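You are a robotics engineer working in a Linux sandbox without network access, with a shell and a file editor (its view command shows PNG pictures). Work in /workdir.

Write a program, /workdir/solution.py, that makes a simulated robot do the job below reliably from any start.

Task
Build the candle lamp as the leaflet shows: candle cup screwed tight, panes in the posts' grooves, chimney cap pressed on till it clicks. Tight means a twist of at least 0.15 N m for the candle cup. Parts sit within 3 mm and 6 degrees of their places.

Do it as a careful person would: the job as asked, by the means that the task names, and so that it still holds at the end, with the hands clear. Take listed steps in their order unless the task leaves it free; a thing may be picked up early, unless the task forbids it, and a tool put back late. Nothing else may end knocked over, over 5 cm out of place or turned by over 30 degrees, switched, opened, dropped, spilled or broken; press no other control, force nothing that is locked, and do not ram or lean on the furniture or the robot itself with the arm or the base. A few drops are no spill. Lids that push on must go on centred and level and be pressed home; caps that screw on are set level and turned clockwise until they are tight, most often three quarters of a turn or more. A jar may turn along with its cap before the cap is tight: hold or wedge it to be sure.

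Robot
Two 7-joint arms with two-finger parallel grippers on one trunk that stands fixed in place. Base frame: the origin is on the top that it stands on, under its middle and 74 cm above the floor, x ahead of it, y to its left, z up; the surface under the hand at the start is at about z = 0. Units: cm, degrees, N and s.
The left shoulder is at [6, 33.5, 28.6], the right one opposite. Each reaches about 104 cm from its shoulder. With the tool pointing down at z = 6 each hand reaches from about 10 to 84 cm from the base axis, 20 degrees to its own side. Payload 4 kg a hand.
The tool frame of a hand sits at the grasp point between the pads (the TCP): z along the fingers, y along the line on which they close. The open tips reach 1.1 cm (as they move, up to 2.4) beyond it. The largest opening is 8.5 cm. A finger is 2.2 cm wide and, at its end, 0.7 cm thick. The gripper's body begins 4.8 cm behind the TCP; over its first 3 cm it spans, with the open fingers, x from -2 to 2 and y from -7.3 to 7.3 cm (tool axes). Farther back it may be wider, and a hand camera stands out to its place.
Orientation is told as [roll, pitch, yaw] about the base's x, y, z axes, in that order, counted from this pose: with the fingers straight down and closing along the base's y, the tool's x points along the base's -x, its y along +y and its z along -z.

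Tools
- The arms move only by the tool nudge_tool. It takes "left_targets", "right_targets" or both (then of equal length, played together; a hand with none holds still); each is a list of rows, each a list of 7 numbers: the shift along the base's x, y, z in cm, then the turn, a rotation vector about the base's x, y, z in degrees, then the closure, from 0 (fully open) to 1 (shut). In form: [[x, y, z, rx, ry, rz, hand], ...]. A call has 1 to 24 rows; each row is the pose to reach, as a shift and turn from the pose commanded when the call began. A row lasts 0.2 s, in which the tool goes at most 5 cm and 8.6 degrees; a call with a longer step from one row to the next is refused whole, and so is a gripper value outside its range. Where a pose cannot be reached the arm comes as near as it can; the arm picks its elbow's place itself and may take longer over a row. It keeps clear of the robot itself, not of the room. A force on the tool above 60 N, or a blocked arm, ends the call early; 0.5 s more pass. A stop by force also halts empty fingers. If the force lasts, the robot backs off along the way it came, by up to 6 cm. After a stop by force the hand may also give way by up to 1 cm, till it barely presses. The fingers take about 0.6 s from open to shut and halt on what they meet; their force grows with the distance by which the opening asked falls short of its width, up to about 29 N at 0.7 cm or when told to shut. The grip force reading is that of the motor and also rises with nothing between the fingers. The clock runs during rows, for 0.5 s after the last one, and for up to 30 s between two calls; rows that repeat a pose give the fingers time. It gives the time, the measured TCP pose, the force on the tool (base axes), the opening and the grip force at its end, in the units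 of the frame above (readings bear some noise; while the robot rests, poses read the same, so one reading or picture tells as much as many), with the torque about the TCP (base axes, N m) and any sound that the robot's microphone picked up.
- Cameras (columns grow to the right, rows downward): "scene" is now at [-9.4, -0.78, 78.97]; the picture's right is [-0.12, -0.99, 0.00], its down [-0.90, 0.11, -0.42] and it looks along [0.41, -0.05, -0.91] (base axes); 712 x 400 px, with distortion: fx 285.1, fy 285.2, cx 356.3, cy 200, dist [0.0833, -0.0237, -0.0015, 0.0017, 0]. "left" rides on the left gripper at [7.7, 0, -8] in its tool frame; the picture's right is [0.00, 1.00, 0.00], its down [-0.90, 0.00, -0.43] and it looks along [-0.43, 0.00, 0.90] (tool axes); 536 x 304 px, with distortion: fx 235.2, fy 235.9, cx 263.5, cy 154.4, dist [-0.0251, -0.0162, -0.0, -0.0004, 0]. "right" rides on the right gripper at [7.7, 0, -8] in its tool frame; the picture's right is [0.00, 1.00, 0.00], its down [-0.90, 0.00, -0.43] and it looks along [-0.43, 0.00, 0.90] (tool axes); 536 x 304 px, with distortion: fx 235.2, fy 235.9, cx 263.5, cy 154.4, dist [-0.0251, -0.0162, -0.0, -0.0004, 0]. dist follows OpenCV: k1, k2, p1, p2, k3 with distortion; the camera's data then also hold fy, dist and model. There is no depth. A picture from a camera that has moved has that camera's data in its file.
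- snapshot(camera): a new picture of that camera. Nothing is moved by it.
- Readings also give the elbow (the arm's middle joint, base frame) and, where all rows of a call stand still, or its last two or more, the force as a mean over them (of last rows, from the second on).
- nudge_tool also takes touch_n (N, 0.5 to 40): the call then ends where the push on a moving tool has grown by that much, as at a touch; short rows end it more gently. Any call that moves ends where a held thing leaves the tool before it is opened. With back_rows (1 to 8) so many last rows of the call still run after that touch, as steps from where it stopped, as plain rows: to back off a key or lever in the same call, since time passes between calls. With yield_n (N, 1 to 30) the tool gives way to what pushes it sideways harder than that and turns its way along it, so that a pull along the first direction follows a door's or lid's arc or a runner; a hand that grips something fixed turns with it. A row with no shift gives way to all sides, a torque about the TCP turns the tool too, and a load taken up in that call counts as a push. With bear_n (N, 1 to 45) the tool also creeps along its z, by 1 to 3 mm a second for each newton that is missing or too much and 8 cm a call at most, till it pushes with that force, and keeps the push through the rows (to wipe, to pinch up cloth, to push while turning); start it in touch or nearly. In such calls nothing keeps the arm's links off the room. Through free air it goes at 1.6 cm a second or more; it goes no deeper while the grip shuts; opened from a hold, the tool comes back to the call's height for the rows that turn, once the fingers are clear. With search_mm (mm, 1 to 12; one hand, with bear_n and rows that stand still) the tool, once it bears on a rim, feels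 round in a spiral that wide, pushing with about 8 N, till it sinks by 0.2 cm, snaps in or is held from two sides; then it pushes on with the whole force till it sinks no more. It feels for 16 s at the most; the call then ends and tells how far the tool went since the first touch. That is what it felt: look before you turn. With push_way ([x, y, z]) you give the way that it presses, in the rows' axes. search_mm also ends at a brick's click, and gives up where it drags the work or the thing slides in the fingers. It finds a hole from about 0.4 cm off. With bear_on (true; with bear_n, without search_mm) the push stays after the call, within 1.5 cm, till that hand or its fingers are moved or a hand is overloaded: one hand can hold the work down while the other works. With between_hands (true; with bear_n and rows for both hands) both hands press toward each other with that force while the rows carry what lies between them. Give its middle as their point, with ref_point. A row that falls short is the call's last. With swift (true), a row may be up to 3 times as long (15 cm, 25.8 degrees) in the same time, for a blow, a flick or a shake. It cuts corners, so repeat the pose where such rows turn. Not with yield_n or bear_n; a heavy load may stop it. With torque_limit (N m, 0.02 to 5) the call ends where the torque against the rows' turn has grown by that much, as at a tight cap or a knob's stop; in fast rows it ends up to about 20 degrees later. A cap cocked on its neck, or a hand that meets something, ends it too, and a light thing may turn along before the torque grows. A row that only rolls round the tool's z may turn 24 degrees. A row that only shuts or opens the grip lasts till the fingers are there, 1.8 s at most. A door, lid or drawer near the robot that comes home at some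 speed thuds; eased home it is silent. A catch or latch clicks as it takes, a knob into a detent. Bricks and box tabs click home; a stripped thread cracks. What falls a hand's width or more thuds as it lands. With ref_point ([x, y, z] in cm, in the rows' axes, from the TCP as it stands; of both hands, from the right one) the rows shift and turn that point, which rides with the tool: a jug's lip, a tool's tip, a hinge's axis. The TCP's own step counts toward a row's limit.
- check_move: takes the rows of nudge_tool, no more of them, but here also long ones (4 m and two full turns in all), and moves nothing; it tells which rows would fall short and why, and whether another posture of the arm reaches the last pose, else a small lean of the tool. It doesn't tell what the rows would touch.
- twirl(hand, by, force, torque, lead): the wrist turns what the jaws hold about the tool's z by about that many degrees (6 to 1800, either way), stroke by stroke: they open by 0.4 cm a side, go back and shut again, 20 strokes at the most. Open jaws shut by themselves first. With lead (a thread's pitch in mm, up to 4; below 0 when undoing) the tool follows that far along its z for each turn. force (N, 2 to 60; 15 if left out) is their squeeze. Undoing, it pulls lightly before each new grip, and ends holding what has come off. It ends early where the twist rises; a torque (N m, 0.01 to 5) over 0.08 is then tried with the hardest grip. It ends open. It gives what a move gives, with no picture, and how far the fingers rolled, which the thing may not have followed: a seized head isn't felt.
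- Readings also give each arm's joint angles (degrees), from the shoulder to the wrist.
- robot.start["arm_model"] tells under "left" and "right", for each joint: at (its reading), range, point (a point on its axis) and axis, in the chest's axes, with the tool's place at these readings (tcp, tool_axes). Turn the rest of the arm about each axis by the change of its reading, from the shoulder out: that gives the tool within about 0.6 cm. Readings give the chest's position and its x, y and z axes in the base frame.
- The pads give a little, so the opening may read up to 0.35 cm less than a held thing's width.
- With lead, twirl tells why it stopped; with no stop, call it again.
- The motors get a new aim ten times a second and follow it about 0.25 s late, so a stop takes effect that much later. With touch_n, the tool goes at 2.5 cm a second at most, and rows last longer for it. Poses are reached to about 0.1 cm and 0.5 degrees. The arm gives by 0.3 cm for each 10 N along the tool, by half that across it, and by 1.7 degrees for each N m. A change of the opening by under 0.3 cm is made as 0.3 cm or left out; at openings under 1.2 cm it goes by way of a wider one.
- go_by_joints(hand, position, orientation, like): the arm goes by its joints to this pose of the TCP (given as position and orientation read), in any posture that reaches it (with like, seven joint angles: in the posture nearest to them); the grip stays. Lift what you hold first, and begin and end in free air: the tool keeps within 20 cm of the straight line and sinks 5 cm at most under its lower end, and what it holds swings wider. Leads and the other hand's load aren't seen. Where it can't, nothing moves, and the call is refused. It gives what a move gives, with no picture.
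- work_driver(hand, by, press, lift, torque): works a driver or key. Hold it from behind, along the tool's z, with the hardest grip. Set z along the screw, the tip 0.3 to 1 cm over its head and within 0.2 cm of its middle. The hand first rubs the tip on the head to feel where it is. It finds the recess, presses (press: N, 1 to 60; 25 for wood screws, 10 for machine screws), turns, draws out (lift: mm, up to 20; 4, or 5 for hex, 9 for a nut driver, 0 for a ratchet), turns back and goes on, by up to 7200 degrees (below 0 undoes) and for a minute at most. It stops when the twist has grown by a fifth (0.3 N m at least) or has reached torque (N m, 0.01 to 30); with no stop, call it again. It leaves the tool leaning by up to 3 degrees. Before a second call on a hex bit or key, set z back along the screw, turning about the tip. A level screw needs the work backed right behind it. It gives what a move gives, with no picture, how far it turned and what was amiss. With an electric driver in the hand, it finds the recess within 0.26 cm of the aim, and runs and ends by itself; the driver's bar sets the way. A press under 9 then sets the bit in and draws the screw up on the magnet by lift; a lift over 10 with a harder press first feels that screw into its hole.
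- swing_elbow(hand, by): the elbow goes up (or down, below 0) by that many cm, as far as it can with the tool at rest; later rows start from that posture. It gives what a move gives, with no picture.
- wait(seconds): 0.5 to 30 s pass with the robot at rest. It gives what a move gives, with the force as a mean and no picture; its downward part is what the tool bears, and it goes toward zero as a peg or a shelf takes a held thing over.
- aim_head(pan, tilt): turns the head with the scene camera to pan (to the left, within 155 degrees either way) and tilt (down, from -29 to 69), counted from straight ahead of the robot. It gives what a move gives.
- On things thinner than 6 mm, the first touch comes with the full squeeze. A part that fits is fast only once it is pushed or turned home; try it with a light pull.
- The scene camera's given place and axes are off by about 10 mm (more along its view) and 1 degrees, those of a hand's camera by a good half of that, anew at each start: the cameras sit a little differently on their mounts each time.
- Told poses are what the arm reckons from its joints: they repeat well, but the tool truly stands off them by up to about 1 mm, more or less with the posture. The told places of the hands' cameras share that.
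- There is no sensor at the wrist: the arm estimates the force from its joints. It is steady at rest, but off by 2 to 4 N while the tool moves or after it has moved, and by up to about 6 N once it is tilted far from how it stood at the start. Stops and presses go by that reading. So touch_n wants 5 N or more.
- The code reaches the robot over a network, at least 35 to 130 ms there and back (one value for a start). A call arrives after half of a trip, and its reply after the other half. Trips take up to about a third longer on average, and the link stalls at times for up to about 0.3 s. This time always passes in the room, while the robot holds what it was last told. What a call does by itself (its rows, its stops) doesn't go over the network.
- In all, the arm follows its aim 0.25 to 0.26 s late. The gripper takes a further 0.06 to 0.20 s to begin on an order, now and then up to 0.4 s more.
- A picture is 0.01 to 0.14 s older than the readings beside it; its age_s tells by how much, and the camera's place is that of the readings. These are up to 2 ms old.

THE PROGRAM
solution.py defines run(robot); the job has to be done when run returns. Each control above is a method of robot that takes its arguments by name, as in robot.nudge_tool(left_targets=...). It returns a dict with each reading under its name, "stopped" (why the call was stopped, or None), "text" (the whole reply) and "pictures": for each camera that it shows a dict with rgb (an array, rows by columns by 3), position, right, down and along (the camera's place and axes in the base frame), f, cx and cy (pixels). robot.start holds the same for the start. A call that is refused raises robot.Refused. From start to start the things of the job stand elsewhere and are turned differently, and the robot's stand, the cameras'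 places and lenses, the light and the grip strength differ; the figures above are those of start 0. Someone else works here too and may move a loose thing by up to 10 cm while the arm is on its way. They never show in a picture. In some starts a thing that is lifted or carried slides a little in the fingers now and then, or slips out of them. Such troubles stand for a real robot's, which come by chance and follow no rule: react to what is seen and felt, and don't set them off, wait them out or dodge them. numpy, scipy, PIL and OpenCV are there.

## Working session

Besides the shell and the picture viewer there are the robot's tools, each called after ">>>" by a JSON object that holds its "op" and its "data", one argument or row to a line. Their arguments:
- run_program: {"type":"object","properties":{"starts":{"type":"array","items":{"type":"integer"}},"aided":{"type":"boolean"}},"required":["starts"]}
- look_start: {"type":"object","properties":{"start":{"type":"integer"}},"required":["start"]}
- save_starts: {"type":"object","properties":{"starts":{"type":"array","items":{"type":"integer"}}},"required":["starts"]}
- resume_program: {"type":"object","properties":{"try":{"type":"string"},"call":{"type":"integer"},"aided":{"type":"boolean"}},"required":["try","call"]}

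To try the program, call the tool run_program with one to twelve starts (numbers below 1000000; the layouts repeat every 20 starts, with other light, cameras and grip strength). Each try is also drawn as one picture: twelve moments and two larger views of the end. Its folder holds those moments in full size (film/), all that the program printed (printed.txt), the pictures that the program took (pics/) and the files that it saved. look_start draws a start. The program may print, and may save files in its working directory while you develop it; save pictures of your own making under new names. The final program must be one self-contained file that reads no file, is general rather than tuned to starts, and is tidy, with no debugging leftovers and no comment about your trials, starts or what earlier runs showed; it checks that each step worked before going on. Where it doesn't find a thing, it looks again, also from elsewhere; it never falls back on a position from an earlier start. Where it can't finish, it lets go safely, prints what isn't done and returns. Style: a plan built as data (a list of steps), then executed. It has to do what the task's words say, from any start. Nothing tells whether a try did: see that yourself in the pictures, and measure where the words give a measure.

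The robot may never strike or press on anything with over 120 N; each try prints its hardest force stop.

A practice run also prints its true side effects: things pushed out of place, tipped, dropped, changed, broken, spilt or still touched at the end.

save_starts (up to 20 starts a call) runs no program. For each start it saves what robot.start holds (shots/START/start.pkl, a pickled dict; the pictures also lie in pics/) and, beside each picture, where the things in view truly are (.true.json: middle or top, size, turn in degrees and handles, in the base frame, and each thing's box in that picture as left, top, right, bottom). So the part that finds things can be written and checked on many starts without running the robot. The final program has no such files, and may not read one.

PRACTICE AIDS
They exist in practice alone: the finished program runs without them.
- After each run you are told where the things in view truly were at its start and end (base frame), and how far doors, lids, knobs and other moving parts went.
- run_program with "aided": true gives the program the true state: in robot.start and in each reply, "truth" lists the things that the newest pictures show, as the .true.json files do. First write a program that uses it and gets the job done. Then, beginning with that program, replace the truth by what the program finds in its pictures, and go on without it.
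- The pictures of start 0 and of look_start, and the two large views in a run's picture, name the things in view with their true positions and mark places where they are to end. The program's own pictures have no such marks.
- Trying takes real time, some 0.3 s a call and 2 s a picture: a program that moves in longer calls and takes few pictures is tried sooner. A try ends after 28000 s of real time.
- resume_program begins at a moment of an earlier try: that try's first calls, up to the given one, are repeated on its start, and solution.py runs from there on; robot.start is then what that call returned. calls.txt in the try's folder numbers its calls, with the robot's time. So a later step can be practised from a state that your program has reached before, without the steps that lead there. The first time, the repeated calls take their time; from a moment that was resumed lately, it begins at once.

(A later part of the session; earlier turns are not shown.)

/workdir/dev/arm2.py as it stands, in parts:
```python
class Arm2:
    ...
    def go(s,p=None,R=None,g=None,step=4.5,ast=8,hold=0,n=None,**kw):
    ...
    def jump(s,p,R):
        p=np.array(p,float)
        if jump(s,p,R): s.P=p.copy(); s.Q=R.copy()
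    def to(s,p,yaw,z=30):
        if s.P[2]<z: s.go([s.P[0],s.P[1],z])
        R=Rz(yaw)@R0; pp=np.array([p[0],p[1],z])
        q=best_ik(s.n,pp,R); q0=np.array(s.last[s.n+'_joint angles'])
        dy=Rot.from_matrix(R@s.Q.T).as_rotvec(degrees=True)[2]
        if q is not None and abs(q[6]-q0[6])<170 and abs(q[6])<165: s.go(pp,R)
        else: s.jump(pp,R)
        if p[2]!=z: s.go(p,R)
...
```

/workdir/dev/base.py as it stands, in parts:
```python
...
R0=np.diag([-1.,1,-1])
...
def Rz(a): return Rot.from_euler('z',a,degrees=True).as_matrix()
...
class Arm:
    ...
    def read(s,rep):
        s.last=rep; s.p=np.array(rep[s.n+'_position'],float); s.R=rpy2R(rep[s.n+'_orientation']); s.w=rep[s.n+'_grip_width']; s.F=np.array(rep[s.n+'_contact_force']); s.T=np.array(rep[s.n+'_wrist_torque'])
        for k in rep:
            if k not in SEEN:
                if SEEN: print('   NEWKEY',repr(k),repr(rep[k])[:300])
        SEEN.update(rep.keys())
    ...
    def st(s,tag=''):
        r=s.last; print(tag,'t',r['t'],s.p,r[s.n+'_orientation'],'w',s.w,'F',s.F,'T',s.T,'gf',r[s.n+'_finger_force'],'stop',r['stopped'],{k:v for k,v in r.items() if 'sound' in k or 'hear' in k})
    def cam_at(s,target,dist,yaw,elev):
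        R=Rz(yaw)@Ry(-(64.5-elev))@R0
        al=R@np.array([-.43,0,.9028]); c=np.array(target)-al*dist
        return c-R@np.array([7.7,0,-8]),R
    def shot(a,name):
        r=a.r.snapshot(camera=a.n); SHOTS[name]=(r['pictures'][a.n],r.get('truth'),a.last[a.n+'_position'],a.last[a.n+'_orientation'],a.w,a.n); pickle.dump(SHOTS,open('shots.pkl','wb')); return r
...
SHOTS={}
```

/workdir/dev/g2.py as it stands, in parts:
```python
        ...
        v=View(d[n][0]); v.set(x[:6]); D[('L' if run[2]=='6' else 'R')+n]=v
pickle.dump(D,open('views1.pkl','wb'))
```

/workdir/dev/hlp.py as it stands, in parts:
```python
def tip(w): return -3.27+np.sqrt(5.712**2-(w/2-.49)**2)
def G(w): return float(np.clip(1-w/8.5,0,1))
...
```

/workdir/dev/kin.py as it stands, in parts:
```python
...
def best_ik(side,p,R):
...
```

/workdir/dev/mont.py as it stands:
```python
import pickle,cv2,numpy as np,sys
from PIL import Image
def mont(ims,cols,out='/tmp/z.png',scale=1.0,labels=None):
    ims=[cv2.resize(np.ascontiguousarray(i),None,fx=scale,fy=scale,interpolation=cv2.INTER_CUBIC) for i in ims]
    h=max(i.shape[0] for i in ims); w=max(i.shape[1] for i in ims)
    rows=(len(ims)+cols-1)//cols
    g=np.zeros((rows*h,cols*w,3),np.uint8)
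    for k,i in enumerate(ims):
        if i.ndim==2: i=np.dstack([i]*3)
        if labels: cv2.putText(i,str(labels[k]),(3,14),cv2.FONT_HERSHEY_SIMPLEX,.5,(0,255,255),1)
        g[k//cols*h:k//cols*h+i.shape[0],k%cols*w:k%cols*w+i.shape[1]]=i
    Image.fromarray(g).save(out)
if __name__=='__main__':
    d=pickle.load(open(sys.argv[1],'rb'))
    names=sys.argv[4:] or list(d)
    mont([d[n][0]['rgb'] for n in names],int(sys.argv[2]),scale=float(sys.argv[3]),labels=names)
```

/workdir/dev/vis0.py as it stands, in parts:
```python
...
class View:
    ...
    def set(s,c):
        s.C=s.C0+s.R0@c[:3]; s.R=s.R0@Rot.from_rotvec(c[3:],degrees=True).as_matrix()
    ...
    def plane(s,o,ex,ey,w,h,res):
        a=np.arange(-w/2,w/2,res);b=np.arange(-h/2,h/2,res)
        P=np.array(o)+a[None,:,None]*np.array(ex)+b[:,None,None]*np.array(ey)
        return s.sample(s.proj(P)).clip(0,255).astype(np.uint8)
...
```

```bash
cd /workdir; cut -c1-250 runs/014_start1/printed.txt | grep -v 'stopped in row.*" *]$'| head -90; python3 dev/mont.py runs/014_start1/shots.pkl 4 0.9
```

```text
   NEWKEY 'left_mean force' [0.68, -1.04, -0.27]
   NEWKEY 'right_mean force' [-1.24, -0.91, 1.07]
      lamp top frame [9.3, -12.1, 0.6] 80.0 0 [0.0, 1.2]
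at t 283.6 [10.02 -8.14  2.48] [-0.1, -0.3, 169.9] w 4.8 F [-0.6 -0.8  2.9] T [ 0.26  0.03 -0.07] gf 0.0 stop None {}
grip t 284.8 [10.02 -8.13  2.49] [-0.2, -0.2, 169.9] w 3.14 F [-0.4 -0.6  3.3] T [ 0.26 -0.2  -0.09] gf 37.9 stop None {}
      lamp top frame [9.3, -12.2, 0.6] 80.0 0 [0.0, 1.2]
lift t 286.2 [10.03 -8.1   5.5 ] [-0.2, -0.3, 169.9] w 3.14 F [-2.6 -2.3 -1.3] T [ 0.48 -0.33 -0.01] gf 37.6 stop None {}
      lamp top frame [9.4, -12.2, 3.6] 80.0 0 [3.0, 4.2]
      lamp top frame [29.5, 0.5, 17.6] 89.0 0 [16.9, 18.2]
      lamp foot [29.5, 0.6, 1.7] -90.0 0 [0.0, 3.3]
   NEWKEY 'stopped in row 4 (right hand)' "the force on the tool changed by as much as was asked; the commanded pose now lies on the row's line, as far along as the tool got"
 poke [0.25 0.  ] tcp [ 0.29  0.04 -0.06] tip [0.24 0.07] F [-0.7 -1.3  2.1] True
      lamp top frame [29.8, 0.6, 15.5] 89.0 0 [14.9, 16.2]
      lamp foot [29.5, 0.6, 1.7] -90.0 0 [0.0, 3.3]
 poke [0.15 0.  ] tcp [ 0.13 -0.06 -0.13] tip [ 0.1  -0.01] F [-3.1 -0.3  1.1] True
      lamp top frame [29.6, 0.7, 15.7] 89.0 0 [15.1, 16.3]
      lamp foot [29.5, 0.6, 1.7] -90.0 0 [0.0, 3.3]
 poke [0.   0.15] tcp [ 0.05  0.21 -0.09] tip [0.02 0.26] F [-2.7 -1.   2.7] True
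      lamp top frame [29.4, 0.7, 15.6] 89.0 0 [15.0, 16.2]
      lamp foot [29.5, 0.6, 1.7] -90.0 0 [0.0, 3.3]
 poke [0 0] tcp [-0.06 -0.09 -0.37] tip [ 0.02 -0.19] F [ 0.2 -0.7  5.8] False
in t 303.8 [29.44  4.9  16.34] [0.6, 0.4, 179.6] w 3.14 F [-1.5 -1.  12.1] T [-0.11 -0.42 -0.05] gf 38.1 stop None {}
      lamp top frame [29.5, 0.7, 14.7] 90.0 5 [13.4, 16.0]
      lamp foot [29.5, 0.6, 1.6] -90.0 0 [0.0, 3.3]
      lamp top frame [29.5, 0.7, 14.7] 90.0 5 [13.4, 16.0]
      lamp top frame [29.6, 0.6, 14.1] 90.0 0 [13.5, 14.7]
NOIK [39.9 27.6 22. ]
at t 312.0 [39.87 27.51  7.18] [0.0, 0.2, -90.9] w 4.61 F [-0.4  0.   1.2] T [ 0.21 -0.07  0.31] gf 0.0 stop None {}
grip t 313.6 [39.86 27.51  7.2 ] [0.0, 0.2, -90.9] w 3.01 F [-0.5 -0.3  1.8] T [ 0.22 -0.1   0.27] gf 38.0 stop None {}
lift t 314.9 [39.83 27.51 10.2 ] [-0.1, 0.0, -90.9] w 3.01 F [-0.7 -1.3  0. ] T [ 0.2  -0.1  -0.08] gf 38.0 stop None {}
      lamp roof [29.4, 0.6, 21.1] -180.0 1 [17.8, 24.5]
   NEWKEY 'stopped in row 9 (right hand)' "the force on the tool changed by as much as was asked; the commanded pose now lies on the row's line, as far along as the tool got"
roof (0.6, 0) t 322.3 [30.05  0.57 21.86] [0.3, 0.1, -89.9] w 3.01 F [-0.8 -1.5  1.3] T [ 0.22 -0.17  0.06] gf 37.7 stop stopped in row 9 (right hand): the force on the tool changed by as much as was asked; the commanded pose now lies on the row's li
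      lamp roof [30.1, 0.7, 18.0] -180.0 0 [14.6, 21.3]
      lamp top frame [29.6, 0.7, 14.1] 90.0 0 [13.5, 14.7]
   NEWKEY 'stopped in row 8 (right hand)' "the force on the tool changed by as much as was asked; the commanded pose now lies on the row's line, as far along as the tool got"
roof (0.4, 0) t 326.3 [29.93  0.67 21.84] [0.3, 0.1, -89.9] w 3.01 F [-1.5 -0.5  2.9] T [ 0.1  -0.3   0.23] gf 38.3 stop stopped in row 8 (right hand): the force on the tool changed by as much as was asked; the commanded pose now lies on the row's li
      lamp roof [29.9, 0.8, 18.0] -180.0 1 [14.6, 21.3]
      lamp top frame [29.6, 0.7, 14.1] 90.0 0 [13.5, 14.7]
   NEWKEY 'stopped in row 10 (right hand)' "the force on the tool changed by as much as was asked; the commanded pose now lies on the row's line, as far along as the tool got"
roof (0.2, 0) t 330.7 [29.67  0.55 21.09] [-0.1, 0.1, -89.9] w 3.01 F [-0.1  0.2  5.6] T [-0.11  0.01  0.22] gf 37.9 stop stopped in row 10 (right hand): the force on the tool changed by as much as was asked; the commanded pose now lies on the row's 
      lamp roof [29.6, 0.7, 17.2] -180.0 0 [13.9, 20.5]
      lamp top frame [29.6, 0.7, 14.1] 90.0 0 [13.5, 14.7]
   NEWKEY 'stopped in row 11 (right hand)' "the force on the tool changed by as much as was asked; the commanded pose now lies on the row's line, as far along as the tool got"
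roof (0, 0) t 335.2 [29.5   0.57 21.09] [-0.1, 0.1, -89.9] w 3.01 F [-1.8 -0.3  2.8] T [ 0.21 -0.27  0.06] gf 38.2 stop stopped in row 11 (right hand): the force on the tool changed by as much as was asked; the commanded pose now lies on the row's li
      lamp roof [29.5, 0.7, 17.2] -180.0 0 [13.9, 20.5]
      lamp top frame [29.6, 0.7, 14.1] 90.0 0 [13.5, 14.7]
   NEWKEY 'stopped in row 6 (right hand)' "the force on the tool changed by as much as was asked; the commanded pose now lies on the row's line, as far along as the tool got"
      lamp roof [29.5, 0.7, 17.2] -180.0 0 [13.9, 20.5]
      chimney cap [12.9, -0.3, 1.1] -134.0 0 [0.0, 2.1]
at t 347.9 [12.89 -0.38  2.26] [0.1, 0.0, -180.0] w 5.95 F [-1.2  0.4  2.4] T [ 0.12 -0.23  0.11] gf 0.0 stop None {}
grip t 349.4 [12.89 -0.39  2.38] [0.1, 0.0, -180.0] w 4.35 F [-1.1  0.1  1.9] T [ 0.09 -0.23  0.09] gf 37.2 stop None {}
      chimney cap [12.9, -0.4, 1.1] -134.0 0 [0.0, 2.1]
lift t 350.7 [12.88 -0.38  5.35] [0.1, 0.0, -180.0] w 4.35 F [-1.9 -0.6 -0.9] T [ 0.17 -0.23 -0.11] gf 38.1 stop None {}
      chimney cap [12.9, -0.4, 4.0] -134.0 0 [3.0, 5.1]
      chimney cap [29.5, 0.5, 24.7] -130.0 0 [23.6, 25.8]
      lamp roof [29.5, 0.7, 17.2] -180.0 0 [13.9, 20.5]
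   NEWKEY 'stopped in row 14 (right hand)' "the force on the tool changed by as much as was asked; the commanded pose now lies on the row's line, as far along as the tool got"
cap down t 358.5 [29.47  0.55 22.83] [0.1, 0.1, -180.0] w 4.35 F [-2.1 -2.1  3.8] T [ 0.39 -0.35  0.17] gf 36.7 stop stopped in row 14 (right hand): the force on the tool changed by as much as was asked; the commanded pose now lies on the row's line,
      chimney cap [29.5, 0.5, 21.6] -130.0 0 [20.5, 22.6]
cap press t 360.4 [29.56  0.62 22.81] [0.0, 0.3, -179.9] w 4.35 F [-2.4 -2.4  2.4] T [ 0.49 -0.37 -0.11] gf 37.1 stop stopped in row 6 (right hand): the force on the tool changed by as much as was asked; the commanded pose now lies on the row's line,
      chimney cap [29.5, 0.6, 21.6] -129.0 1 [20.5, 22.7]
      lamp roof [29.5, 0.7, 17.2] -180.0 0 [13.9, 20.5]
   NEWKEY 'heard' 'snap'
    >> ['heard: snap']
cap press t 363.7 [29.58  0.77 21.37] [0.0, 0.3, -179.9] w 4.32 F [-5.4 -3.2 24.2] T [ 0.17 -0.37 -0.08] gf 36.4 stop None {'heard': 'snap'}
      chimney cap [29.5, 0.7, 20.5] -127.0 0 [19.5, 21.6]
      lamp roof [29.5, 0.7, 17.2] -180.0 0 [13.9, 20.5]
cap press t 367.5 [29.67  0.82 19.45] [-0.2, 0.3, 180.0] w 4.48 F [-2.4 -3.8 33. ] T [ 0.12 -0.04  0.16] gf 34.9 stop None {}
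      chimney cap [29.5, 0.8, 20.5] -125.0 0 [19.5, 21.6]
      lamp roof [29.5, 0.8, 17.2] -180.0 0 [13.9, 20.5]
      chimney cap [29.5, 0.7, 20.6] -125.0 0 [19.5, 21.6]
```

View /tmp/z.png

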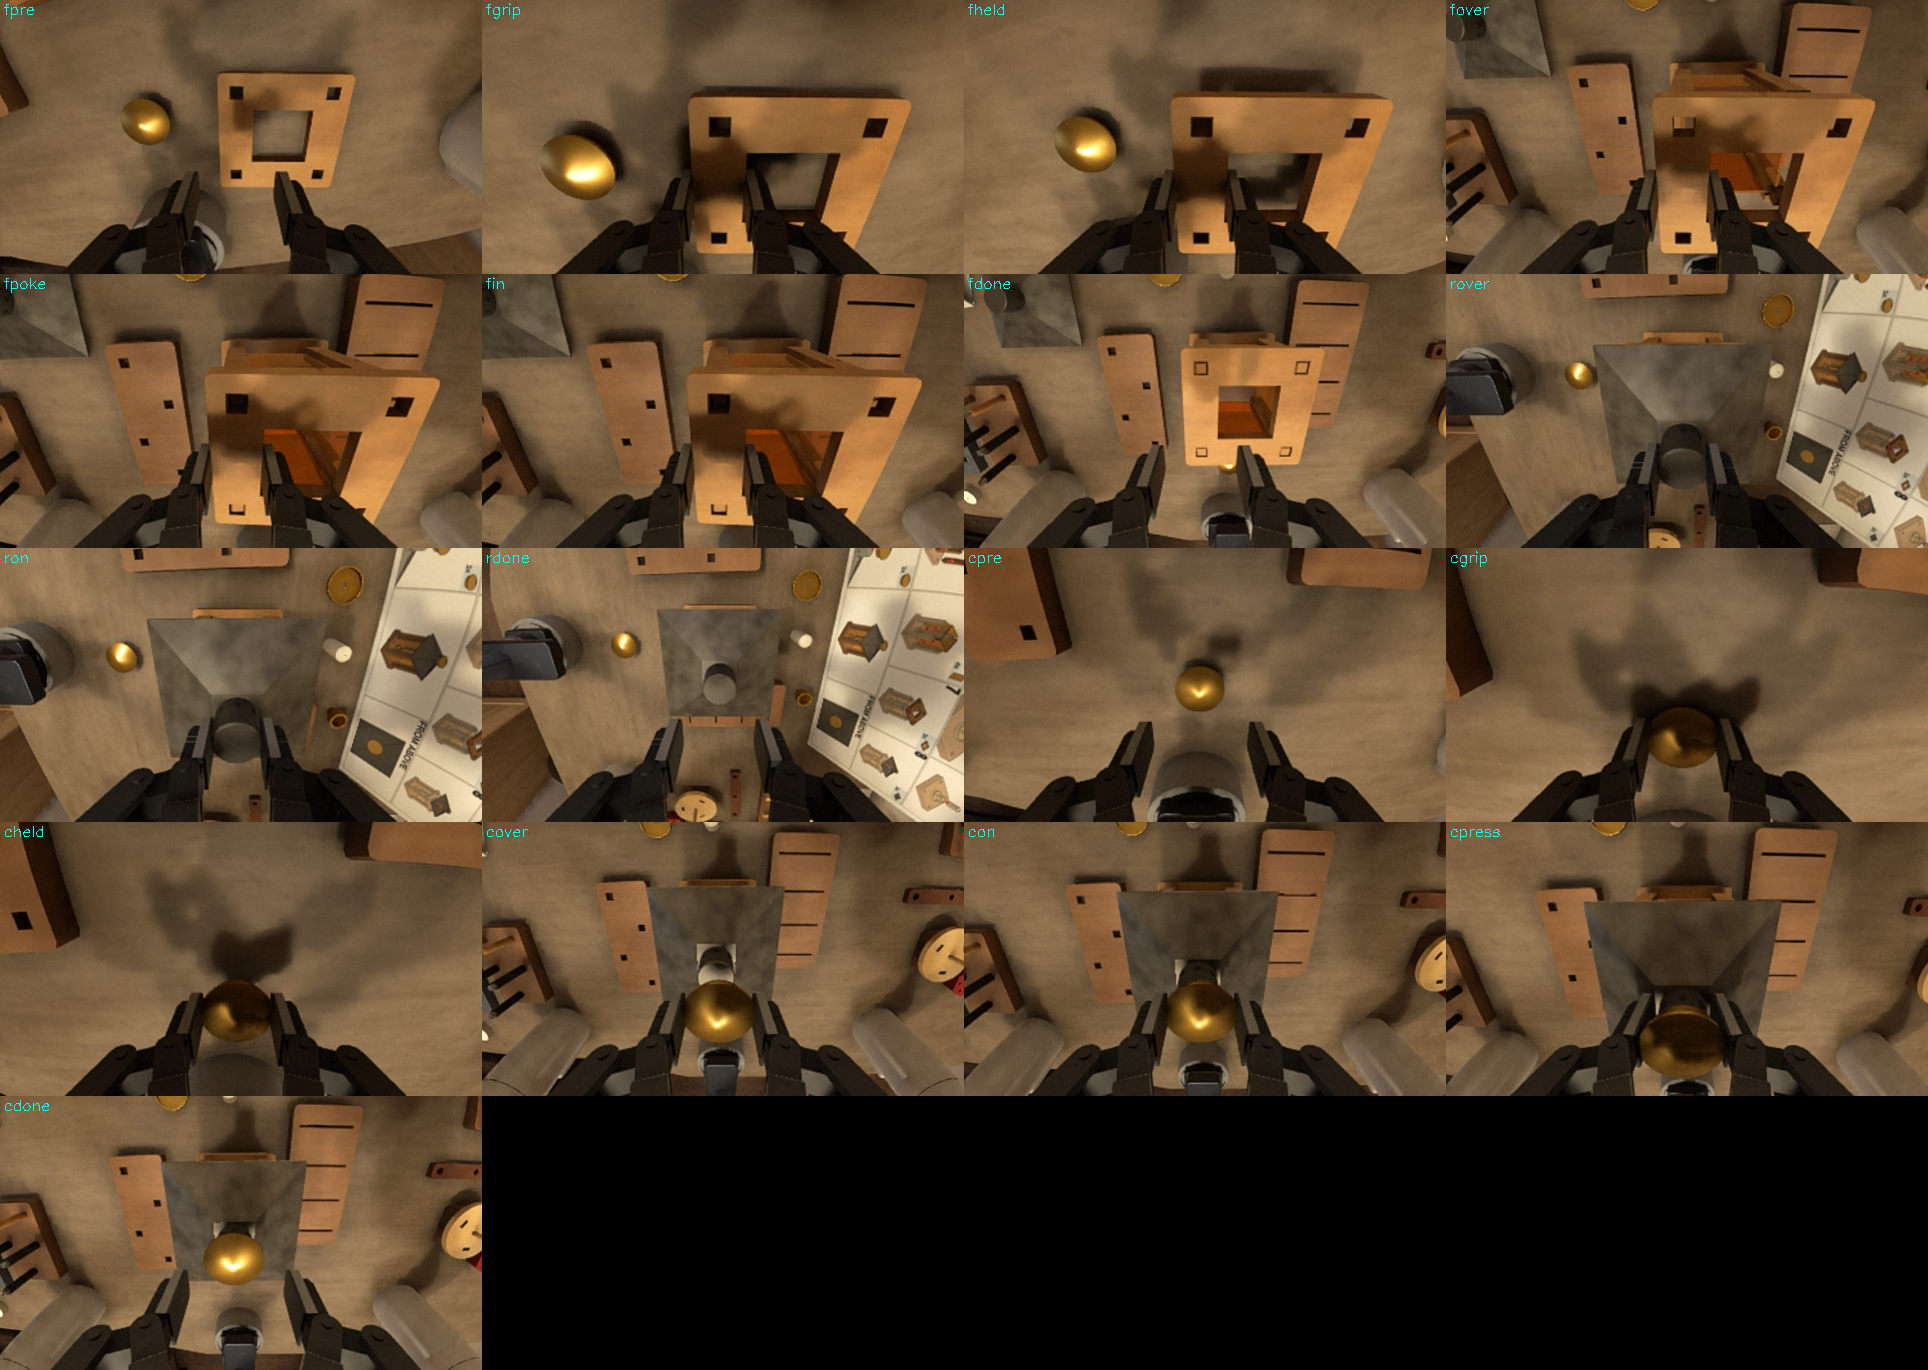

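```bash
cd /workdir/dev; cat > /tmp/q.py <<'E'
exec(open('base.py').read()+open('kin.py').read())
for az in (-90,-70,-50,-30):
  for el in (0,15):
    d=np.array([np.cos(np.radians(az)),np.sin(np.radians(az)),0]); z=d*np.cos(np.radians(el))+[0,0,np.sin(np.radians(el))]
    y=np.cross(z,[0,0,1.]); y/=np.linalg.norm(y); R=np.c_[np.cross(y,z),y,z]
    for T in ([40,-12,33],[40,-8,36]):
        c=np.array(T)-d*30; p=c-R@[7.7,0,-8]
        print(az,el,T,p,best_ik('left',p,R))
E
python3 /tmp/q.py
```

```text
-90 0 [40, -12, 33] [40.  10.  25.3] [-50.16  66.15 -56.5  125.51 -59.49  45.31 155.27]
-90 0 [40, -8, 36] [40.  14.  28.3] [-52.76  56.47 -50.45 123.8  -58.28  58.38 151.5 ]
-90 15 [40, -12, 33] [40.    8.28 27.63] [-43.46  73.67 -50.57 124.56 -68.06  57.4  169.8 ]
-90 15 [40, -8, 36] [40.   12.28 30.63] [-50.88  69.66 -53.65 124.33 -62.6   59.69 160.39]
-70 0 [40, -12, 33] [32.48  8.67 25.3 ] None
-70 0 [40, -8, 36] [32.48 12.67 28.3 ] None
-70 15 [40, -12, 33] [33.06  7.06 27.63] None
-70 15 [40, -8, 36] [33.06 11.06 30.63] None
-50 0 [40, -12, 33] [25.86  4.85 25.3 ] None
-50 0 [40, -8, 36] [25.86  8.85 28.3 ] None
-50 15 [40, -12, 33] [26.96  3.54 27.63] None
-50 15 [40, -8, 36] [26.96  7.54 30.63] None
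-30 0 [40, -12, 33] [20.95 -1.   25.3 ] None
-30 0 [40, -8, 36] [20.95  3.   28.3 ] None
-30 15 [40, -12, 33] [22.44 -1.86 27.63] None
-30 15 [40, -8, 36] [22.44  2.14 30.63] None
```

```bash
cd /workdir/dev; cat > t7.py <<'E'
def run(robot):
    L=Arm2(robot,'left'); A=Arm2(robot,'right')
    A.to([36,-30,34],180,z=34)
    z=np.array([0,-1.,0]); y=np.cross(z,[0,0,1.]); R=np.c_[np.cross(y,z),y,z]
    L.go([36,20,34]); L.jump([36,20,31.],R); L.go(hold=2)
    def both(n):
        A.go(hold=1); L.shot(n); SHOTS[n+'_A']=(SHOTS[n][0],None,A.p,A.R,A.w,'pose'); pickle.dump(SHOTS,open('shots.pkl','wb'))
    for yaw in (180,90):
        A.go([36,-10,24],Rz(yaw)@R0)
        for w in (8.5,4.5,1.8):
            A.go(g=G(w)); both(f'g{yaw}_{w}')
    A.go([36,-10,12+9],g=G(6)); both('wrist')
    for name,xy,z,w,yaw in (('cap',[12.9,-.3],.15+tip(4.4),6,180),('cup',[45.1,-9.6],1.3+tip(2.6),4,-70),('dish',[43.1,9.2],.12+tip(4.5),6,-70)):
        A.go(g=G(w)); A.to(xy+[20],yaw,z=20)  if name!='dish' else (A.go([36,-10,20]),A.go([43,0,20]))
        if name=='dish': break
        A.go(xy+[z],hold=1); A.go(g=1.); A.st(name); A.go(xy+[20])
        A.to([36,-4,39],-90 if name=='cup' else 180,z=20); A.go([36,-4,39],Rz(90 if name=='cap' else -90)@R0); A.go([36,6,39.5]); both(name); A.go([36,6,36]); both(name+'2'); A.go([36,-4,36])
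        A.go(xy+[20],Rz(yaw)@R0); A.go(xy+[z+.1]); A.go(g=G(w)); A.go(xy+[20])
    A.go([36,-30,34])
    p,R=Arm.cam_at(L,[0,0,15],36,90,25); print(p); L.go([36,24,36]); L.jump([25,24,40],Rz(90)@R0)
    L.go([15,15,40],Rz(-90)@R0 if 0 else L.Q); L.shot('m0')
E
cat base.py kin.py hlp.py arm2.py t7.py > ../solution.py
```

```text
(no output)
```

>>> {"op": "run_program", "data": {
  "starts": [1],
  "aided": true
}}

```text
start 1: the program ran to its end; ended at 116 s after 74 calls; force stops 0; side effects: none; picture: runs/015_start1/film.png
truly, at the start (base frame, cm): lamp foot middle [29.5, 0.6, 1.7], turned -90.0 degrees; drip dish middle [43.1, 9.2, 0.5], turned -94.0 degrees; lamp candle middle [42.7, 1.4, 2.5], turned 77.0 degrees; grooved post middle [18.2, 12.5, 8.2], turned 92.0 degrees; grooved post middle [23.1, 16.7, 8.2], turned -178.0 degrees; grooved post middle [28.2, 12.8, 8.2], turned 92.0 degrees; grooved post middle [33.1, 17.0, 8.2], turned 92.0 degrees; amber pane middle [23.9, -11.3, 6.9], turned -90.0 degrees; amber pane middle [29.1, -11.3, 6.9], turned -90.0 degrees; amber pane middle [33.9, -11.3, 6.9], turned -90.0 degrees; amber pane middle [38.9, -11.3, 6.9], turned -90.0 degrees; lamp top frame middle [9.3, -12.1, 0.6], turned 80.0 degrees; lamp roof middle [39.9, 27.6, 3.3], turned 179.0 degrees; candle cup middle [45.1, -9.6, 1.5], turned 118.0 degrees; chimney cap middle [12.9, -0.3, 1.1], turned -134.0 degrees; fondue leaflet middle [49.5, 58.0, 13.3], turned -90.0 degrees
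truly, at the end (base frame, cm): lamp foot middle [29.5, 0.6, 1.7], turned -90.0 degrees; drip dish middle [43.1, 9.2, 0.5], turned -94.0 degrees; lamp candle middle [42.7, 1.4, 2.5], turned 77.0 degrees; grooved post middle [18.2, 12.5, 8.2], turned 92.0 degrees; grooved post middle [23.1, 16.7, 8.2], turned -178.0 degrees; grooved post middle [28.2, 12.8, 8.2], turned 92.0 degrees; grooved post middle [33.1, 17.0, 8.2], turned 92.0 degrees; amber pane middle [23.8, -11.3, 6.9], turned -90.0 degrees; amber pane middle [28.8, -11.3, 6.9], turned -90.0 degrees; amber pane middle [33.6, -11.3, 6.9], turned -90.0 degrees; amber pane middle [38.6, -11.3, 6.9], turned -90.0 degrees; lamp top frame middle [9.3, -12.1, 0.6], turned 80.0 degrees; lamp roof middle [39.9, 27.6, 3.3], turned 179.0 degrees; candle cup middle [45.2, -9.6, 1.5], turned 118.0 degrees; chimney cap middle [12.9, -0.4, 1.1], turned -134.0 degrees; carousel vane middle [44.3, -35.8, 2.9], turned 0.0 degrees
   NEWKEY "right joints allow a turn about the tool's z of" [360.0, -40.0]
   NEWKEY "left joints allow a turn about the tool's z of" [360.0, -40.0]
solution.py:159: UserWarning: Gimbal lock detected. Setting third angle to zero since it is not possible to uniquely determine all angles.
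  if jump(s,p,R): s.P=p.copy(); s.Q=R.copy()
jump [-52.  43. -30. 126. -57.  81. 157.] [-52.5, 43.8, -30.1, 124.6, -55.4, 81.0, 155.9] [ 0.02 -0.02 -0.02] 17.2 None
   NEWKEY 'left_mean force' [1.97, 0.1, 0.33]
   NEWKEY 'right_mean force' [-0.64, -0.52, 2.76]
cap t 56.7 [12.9  -0.28  2.35] [0.0, 0.1, 179.8] w 4.35 F [ 0.  -1.4  0.7] T [ 0.31 -0.03  0.09] gf 37.4 stop None {}
cup t 84.7 [45.08 -9.6   3.68] [-0.4, 0.0, -70.1] w 2.69 F [2.7 0.  1.8] T [0.05 0.31 0.13] gf 37.9 stop None {}
[ -0.   -21.59  28.96]
jump [ 52. -15.  18. 101.   4.  93.  55.] [50.9, -15.8, 17.6, 101.9, 4.5, 93.3, 56.5] [-0.03  0.07  0.  ] 5.6 None
```

```bash
cd /workdir; cut -c1-250 runs/015_start1/printed.txt | head -40; python3 dev/mont.py runs/015_start1/shots.pkl 3 1.2 g180_8.5 g180_4.5 g180_1.8 g90_8.5 g90_1.8 wrist cap cap2 cup cup2 m0
```

```text
   NEWKEY "right joints allow a turn about the tool's z of" [360.0, -40.0]
   NEWKEY "left joints allow a turn about the tool's z of" [360.0, -40.0]
solution.py:159: UserWarning: Gimbal lock detected. Setting third angle to zero since it is not possible to uniquely determine all angles.
  if jump(s,p,R): s.P=p.copy(); s.Q=R.copy()
jump [-52.  43. -30. 126. -57.  81. 157.] [-52.5, 43.8, -30.1, 124.6, -55.4, 81.0, 155.9] [ 0.02 -0.02 -0.02] 17.2 None
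   NEWKEY 'left_mean force' [1.97, 0.1, 0.33]
   NEWKEY 'right_mean force' [-0.64, -0.52, 2.76]
cap t 56.7 [12.9  -0.28  2.35] [0.0, 0.1, 179.8] w 4.35 F [ 0.  -1.4  0.7] T [ 0.31 -0.03  0.09] gf 37.4 stop None {}
cup t 84.7 [45.08 -9.6   3.68] [-0.4, 0.0, -70.1] w 2.69 F [2.7 0.  1.8] T [0.05 0.31 0.13] gf 37.9 stop None {}
[ -0.   -21.59  28.96]
jump [ 52. -15.  18. 101.   4.  93.  55.] [50.9, -15.8, 17.6, 101.9, 4.5, 93.3, 56.5] [-0.03  0.07  0.  ] 5.6 None
```

View /tmp/z.png

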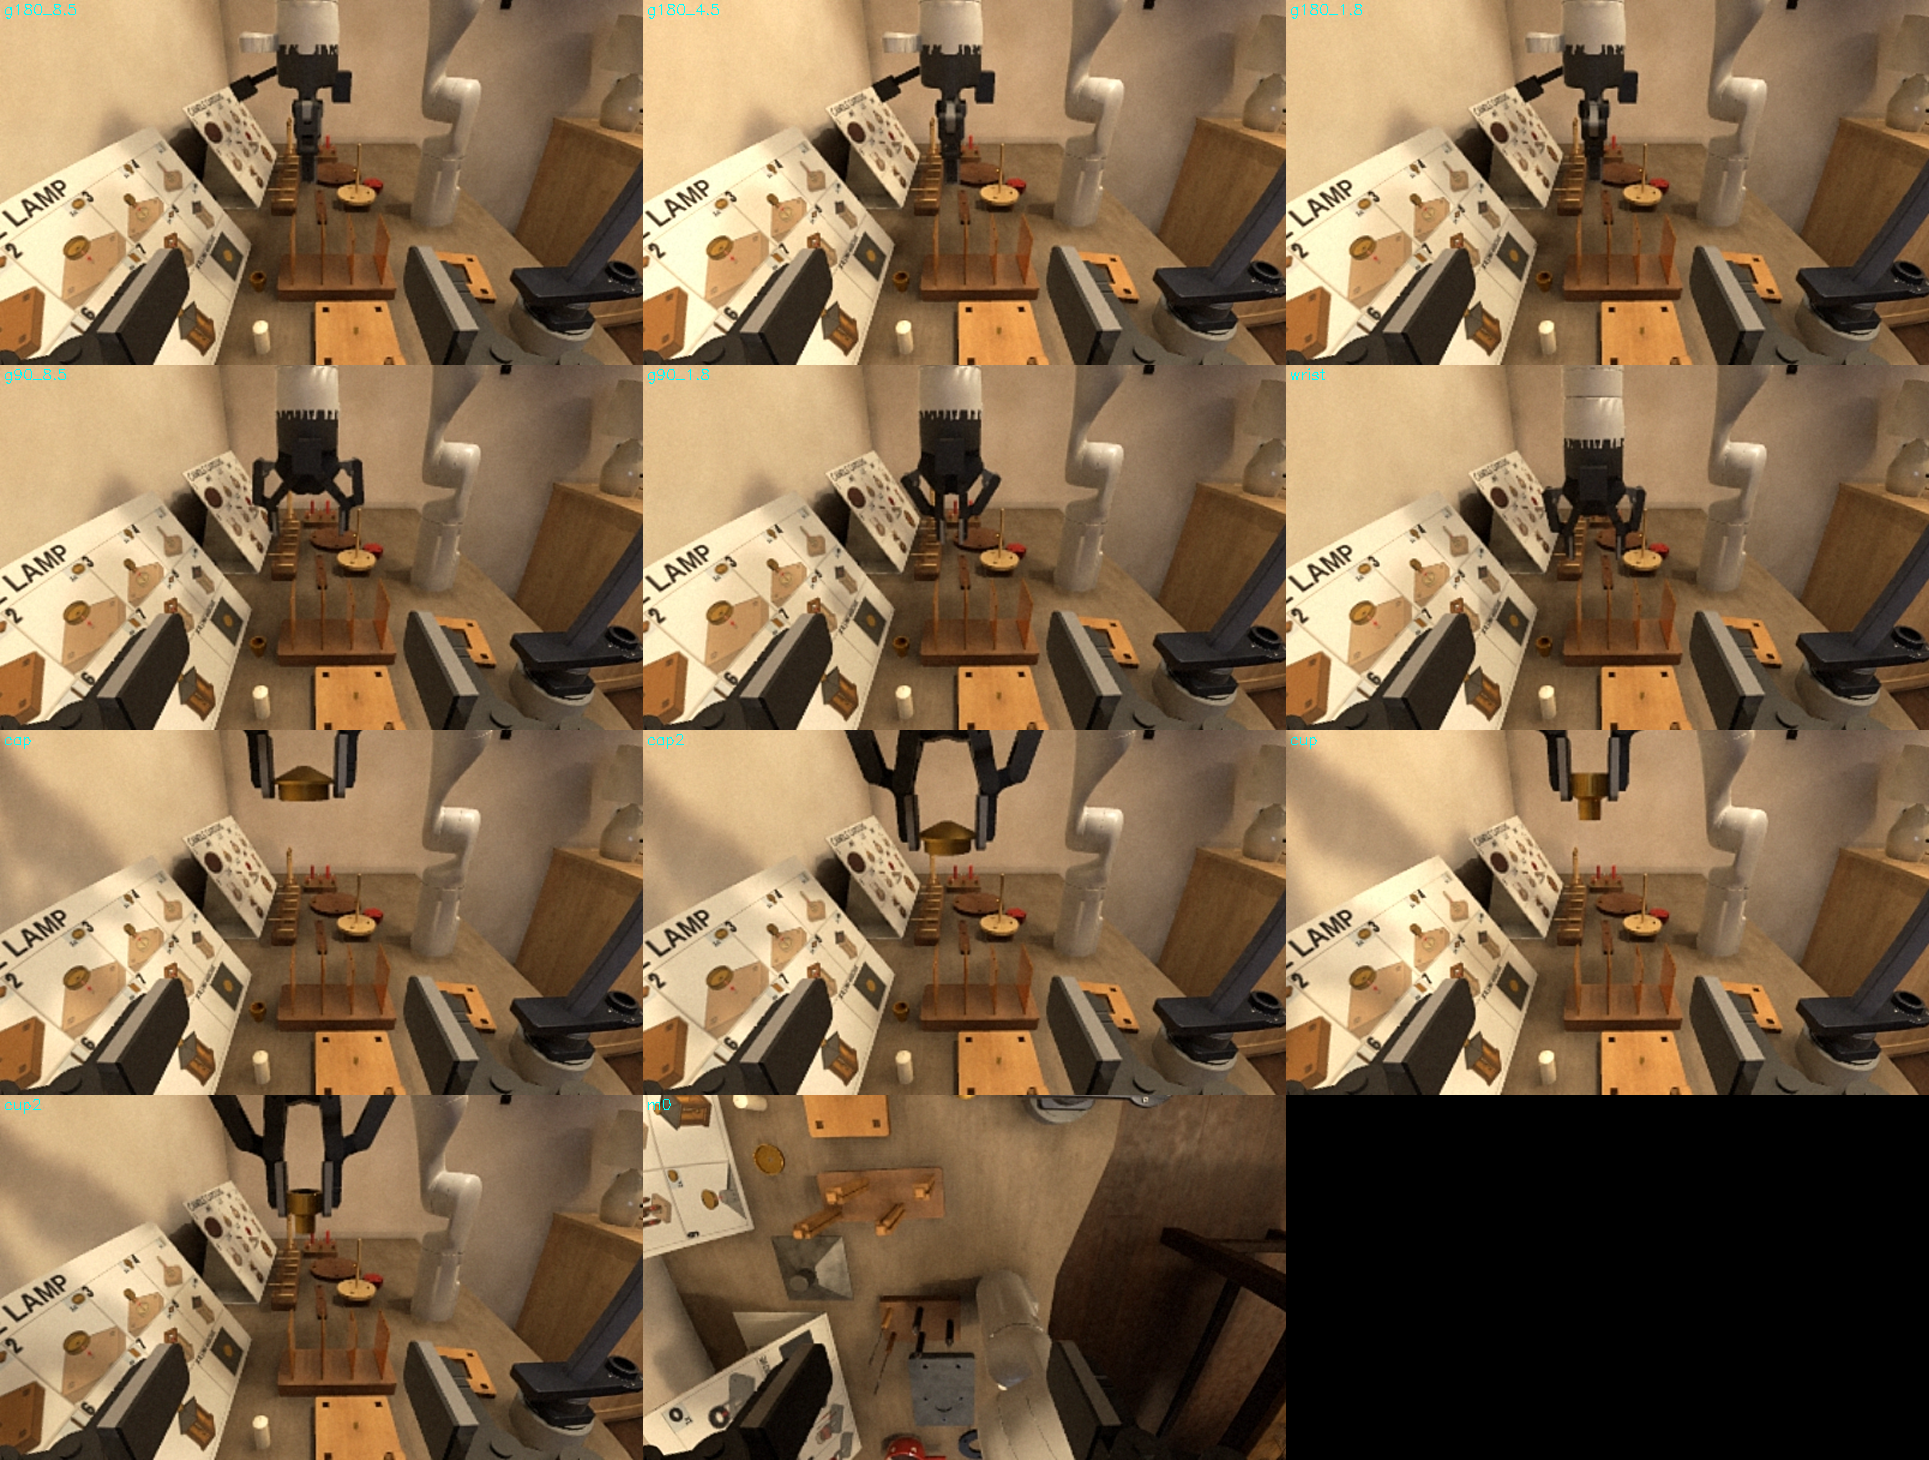

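```bash
cd /workdir/dev; cat > g4.py <<'E'
from vis0 import *
from mont import mont
d=pickle.load(open('../runs/015_start1/shots.pkl','rb'))
V1=pickle.load(open('views1.pkl','rb')); v0=V1['Llfoot0']
c=np.r_[v0.R0.T@(v0.C-v0.C0),Rot.from_matrix(v0.R0.T@v0.R).as_rotvec(degrees=True)]; print(c)
def side(n,w,h,res,dz,step=1):
    v=View(d[n][0]); v.set(c); p=d[n+'_A'][2]
    im=v.plane(p+[0,0,dz],[-1,0,0],[0,0,-1],w,h,res); im=(255*(im/255.)**.6).astype(np.uint8)
    for a in np.arange(-int(w/2),int(w/2)+1):
        if a%step: continue
        x=int((a+w/2)/res); cv2.line(im,(x,0),(x,im.shape[0]),(0,255,255) if a==0 else (0,120,120),1); cv2.putText(im,str(a),(x+1,10),0,.35,(0,0,255),1)
    for a in np.arange(int(dz-h/2),int(dz+h/2)+1):
        if a%step: continue
        y=int((dz+h/2-a)/res); cv2.line(im,(0,y),(im.shape[1],y),(0,255,255) if a==0 else (0,120,120),1); cv2.putText(im,str(a),(1,y-1),0,.35,(0,0,255),1)
    return im
mont([side('g180_4.5',24,24,.05,8,2),side('g90_8.5',24,24,.05,8,2),side('wrist',24,24,.05,8,2),side('g90_1.8',24,24,.05,8,2),side('cap',7,7,7/480,-1),side('cup',7,7,7/480,-1),side('cap2',14,14,14/480,2),side('cup2',14,14,14/480,2)],4)
E
python3 g4.py
```

```text
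[ 0.74  -0.136  0.642 -0.565  0.509  0.513]
```

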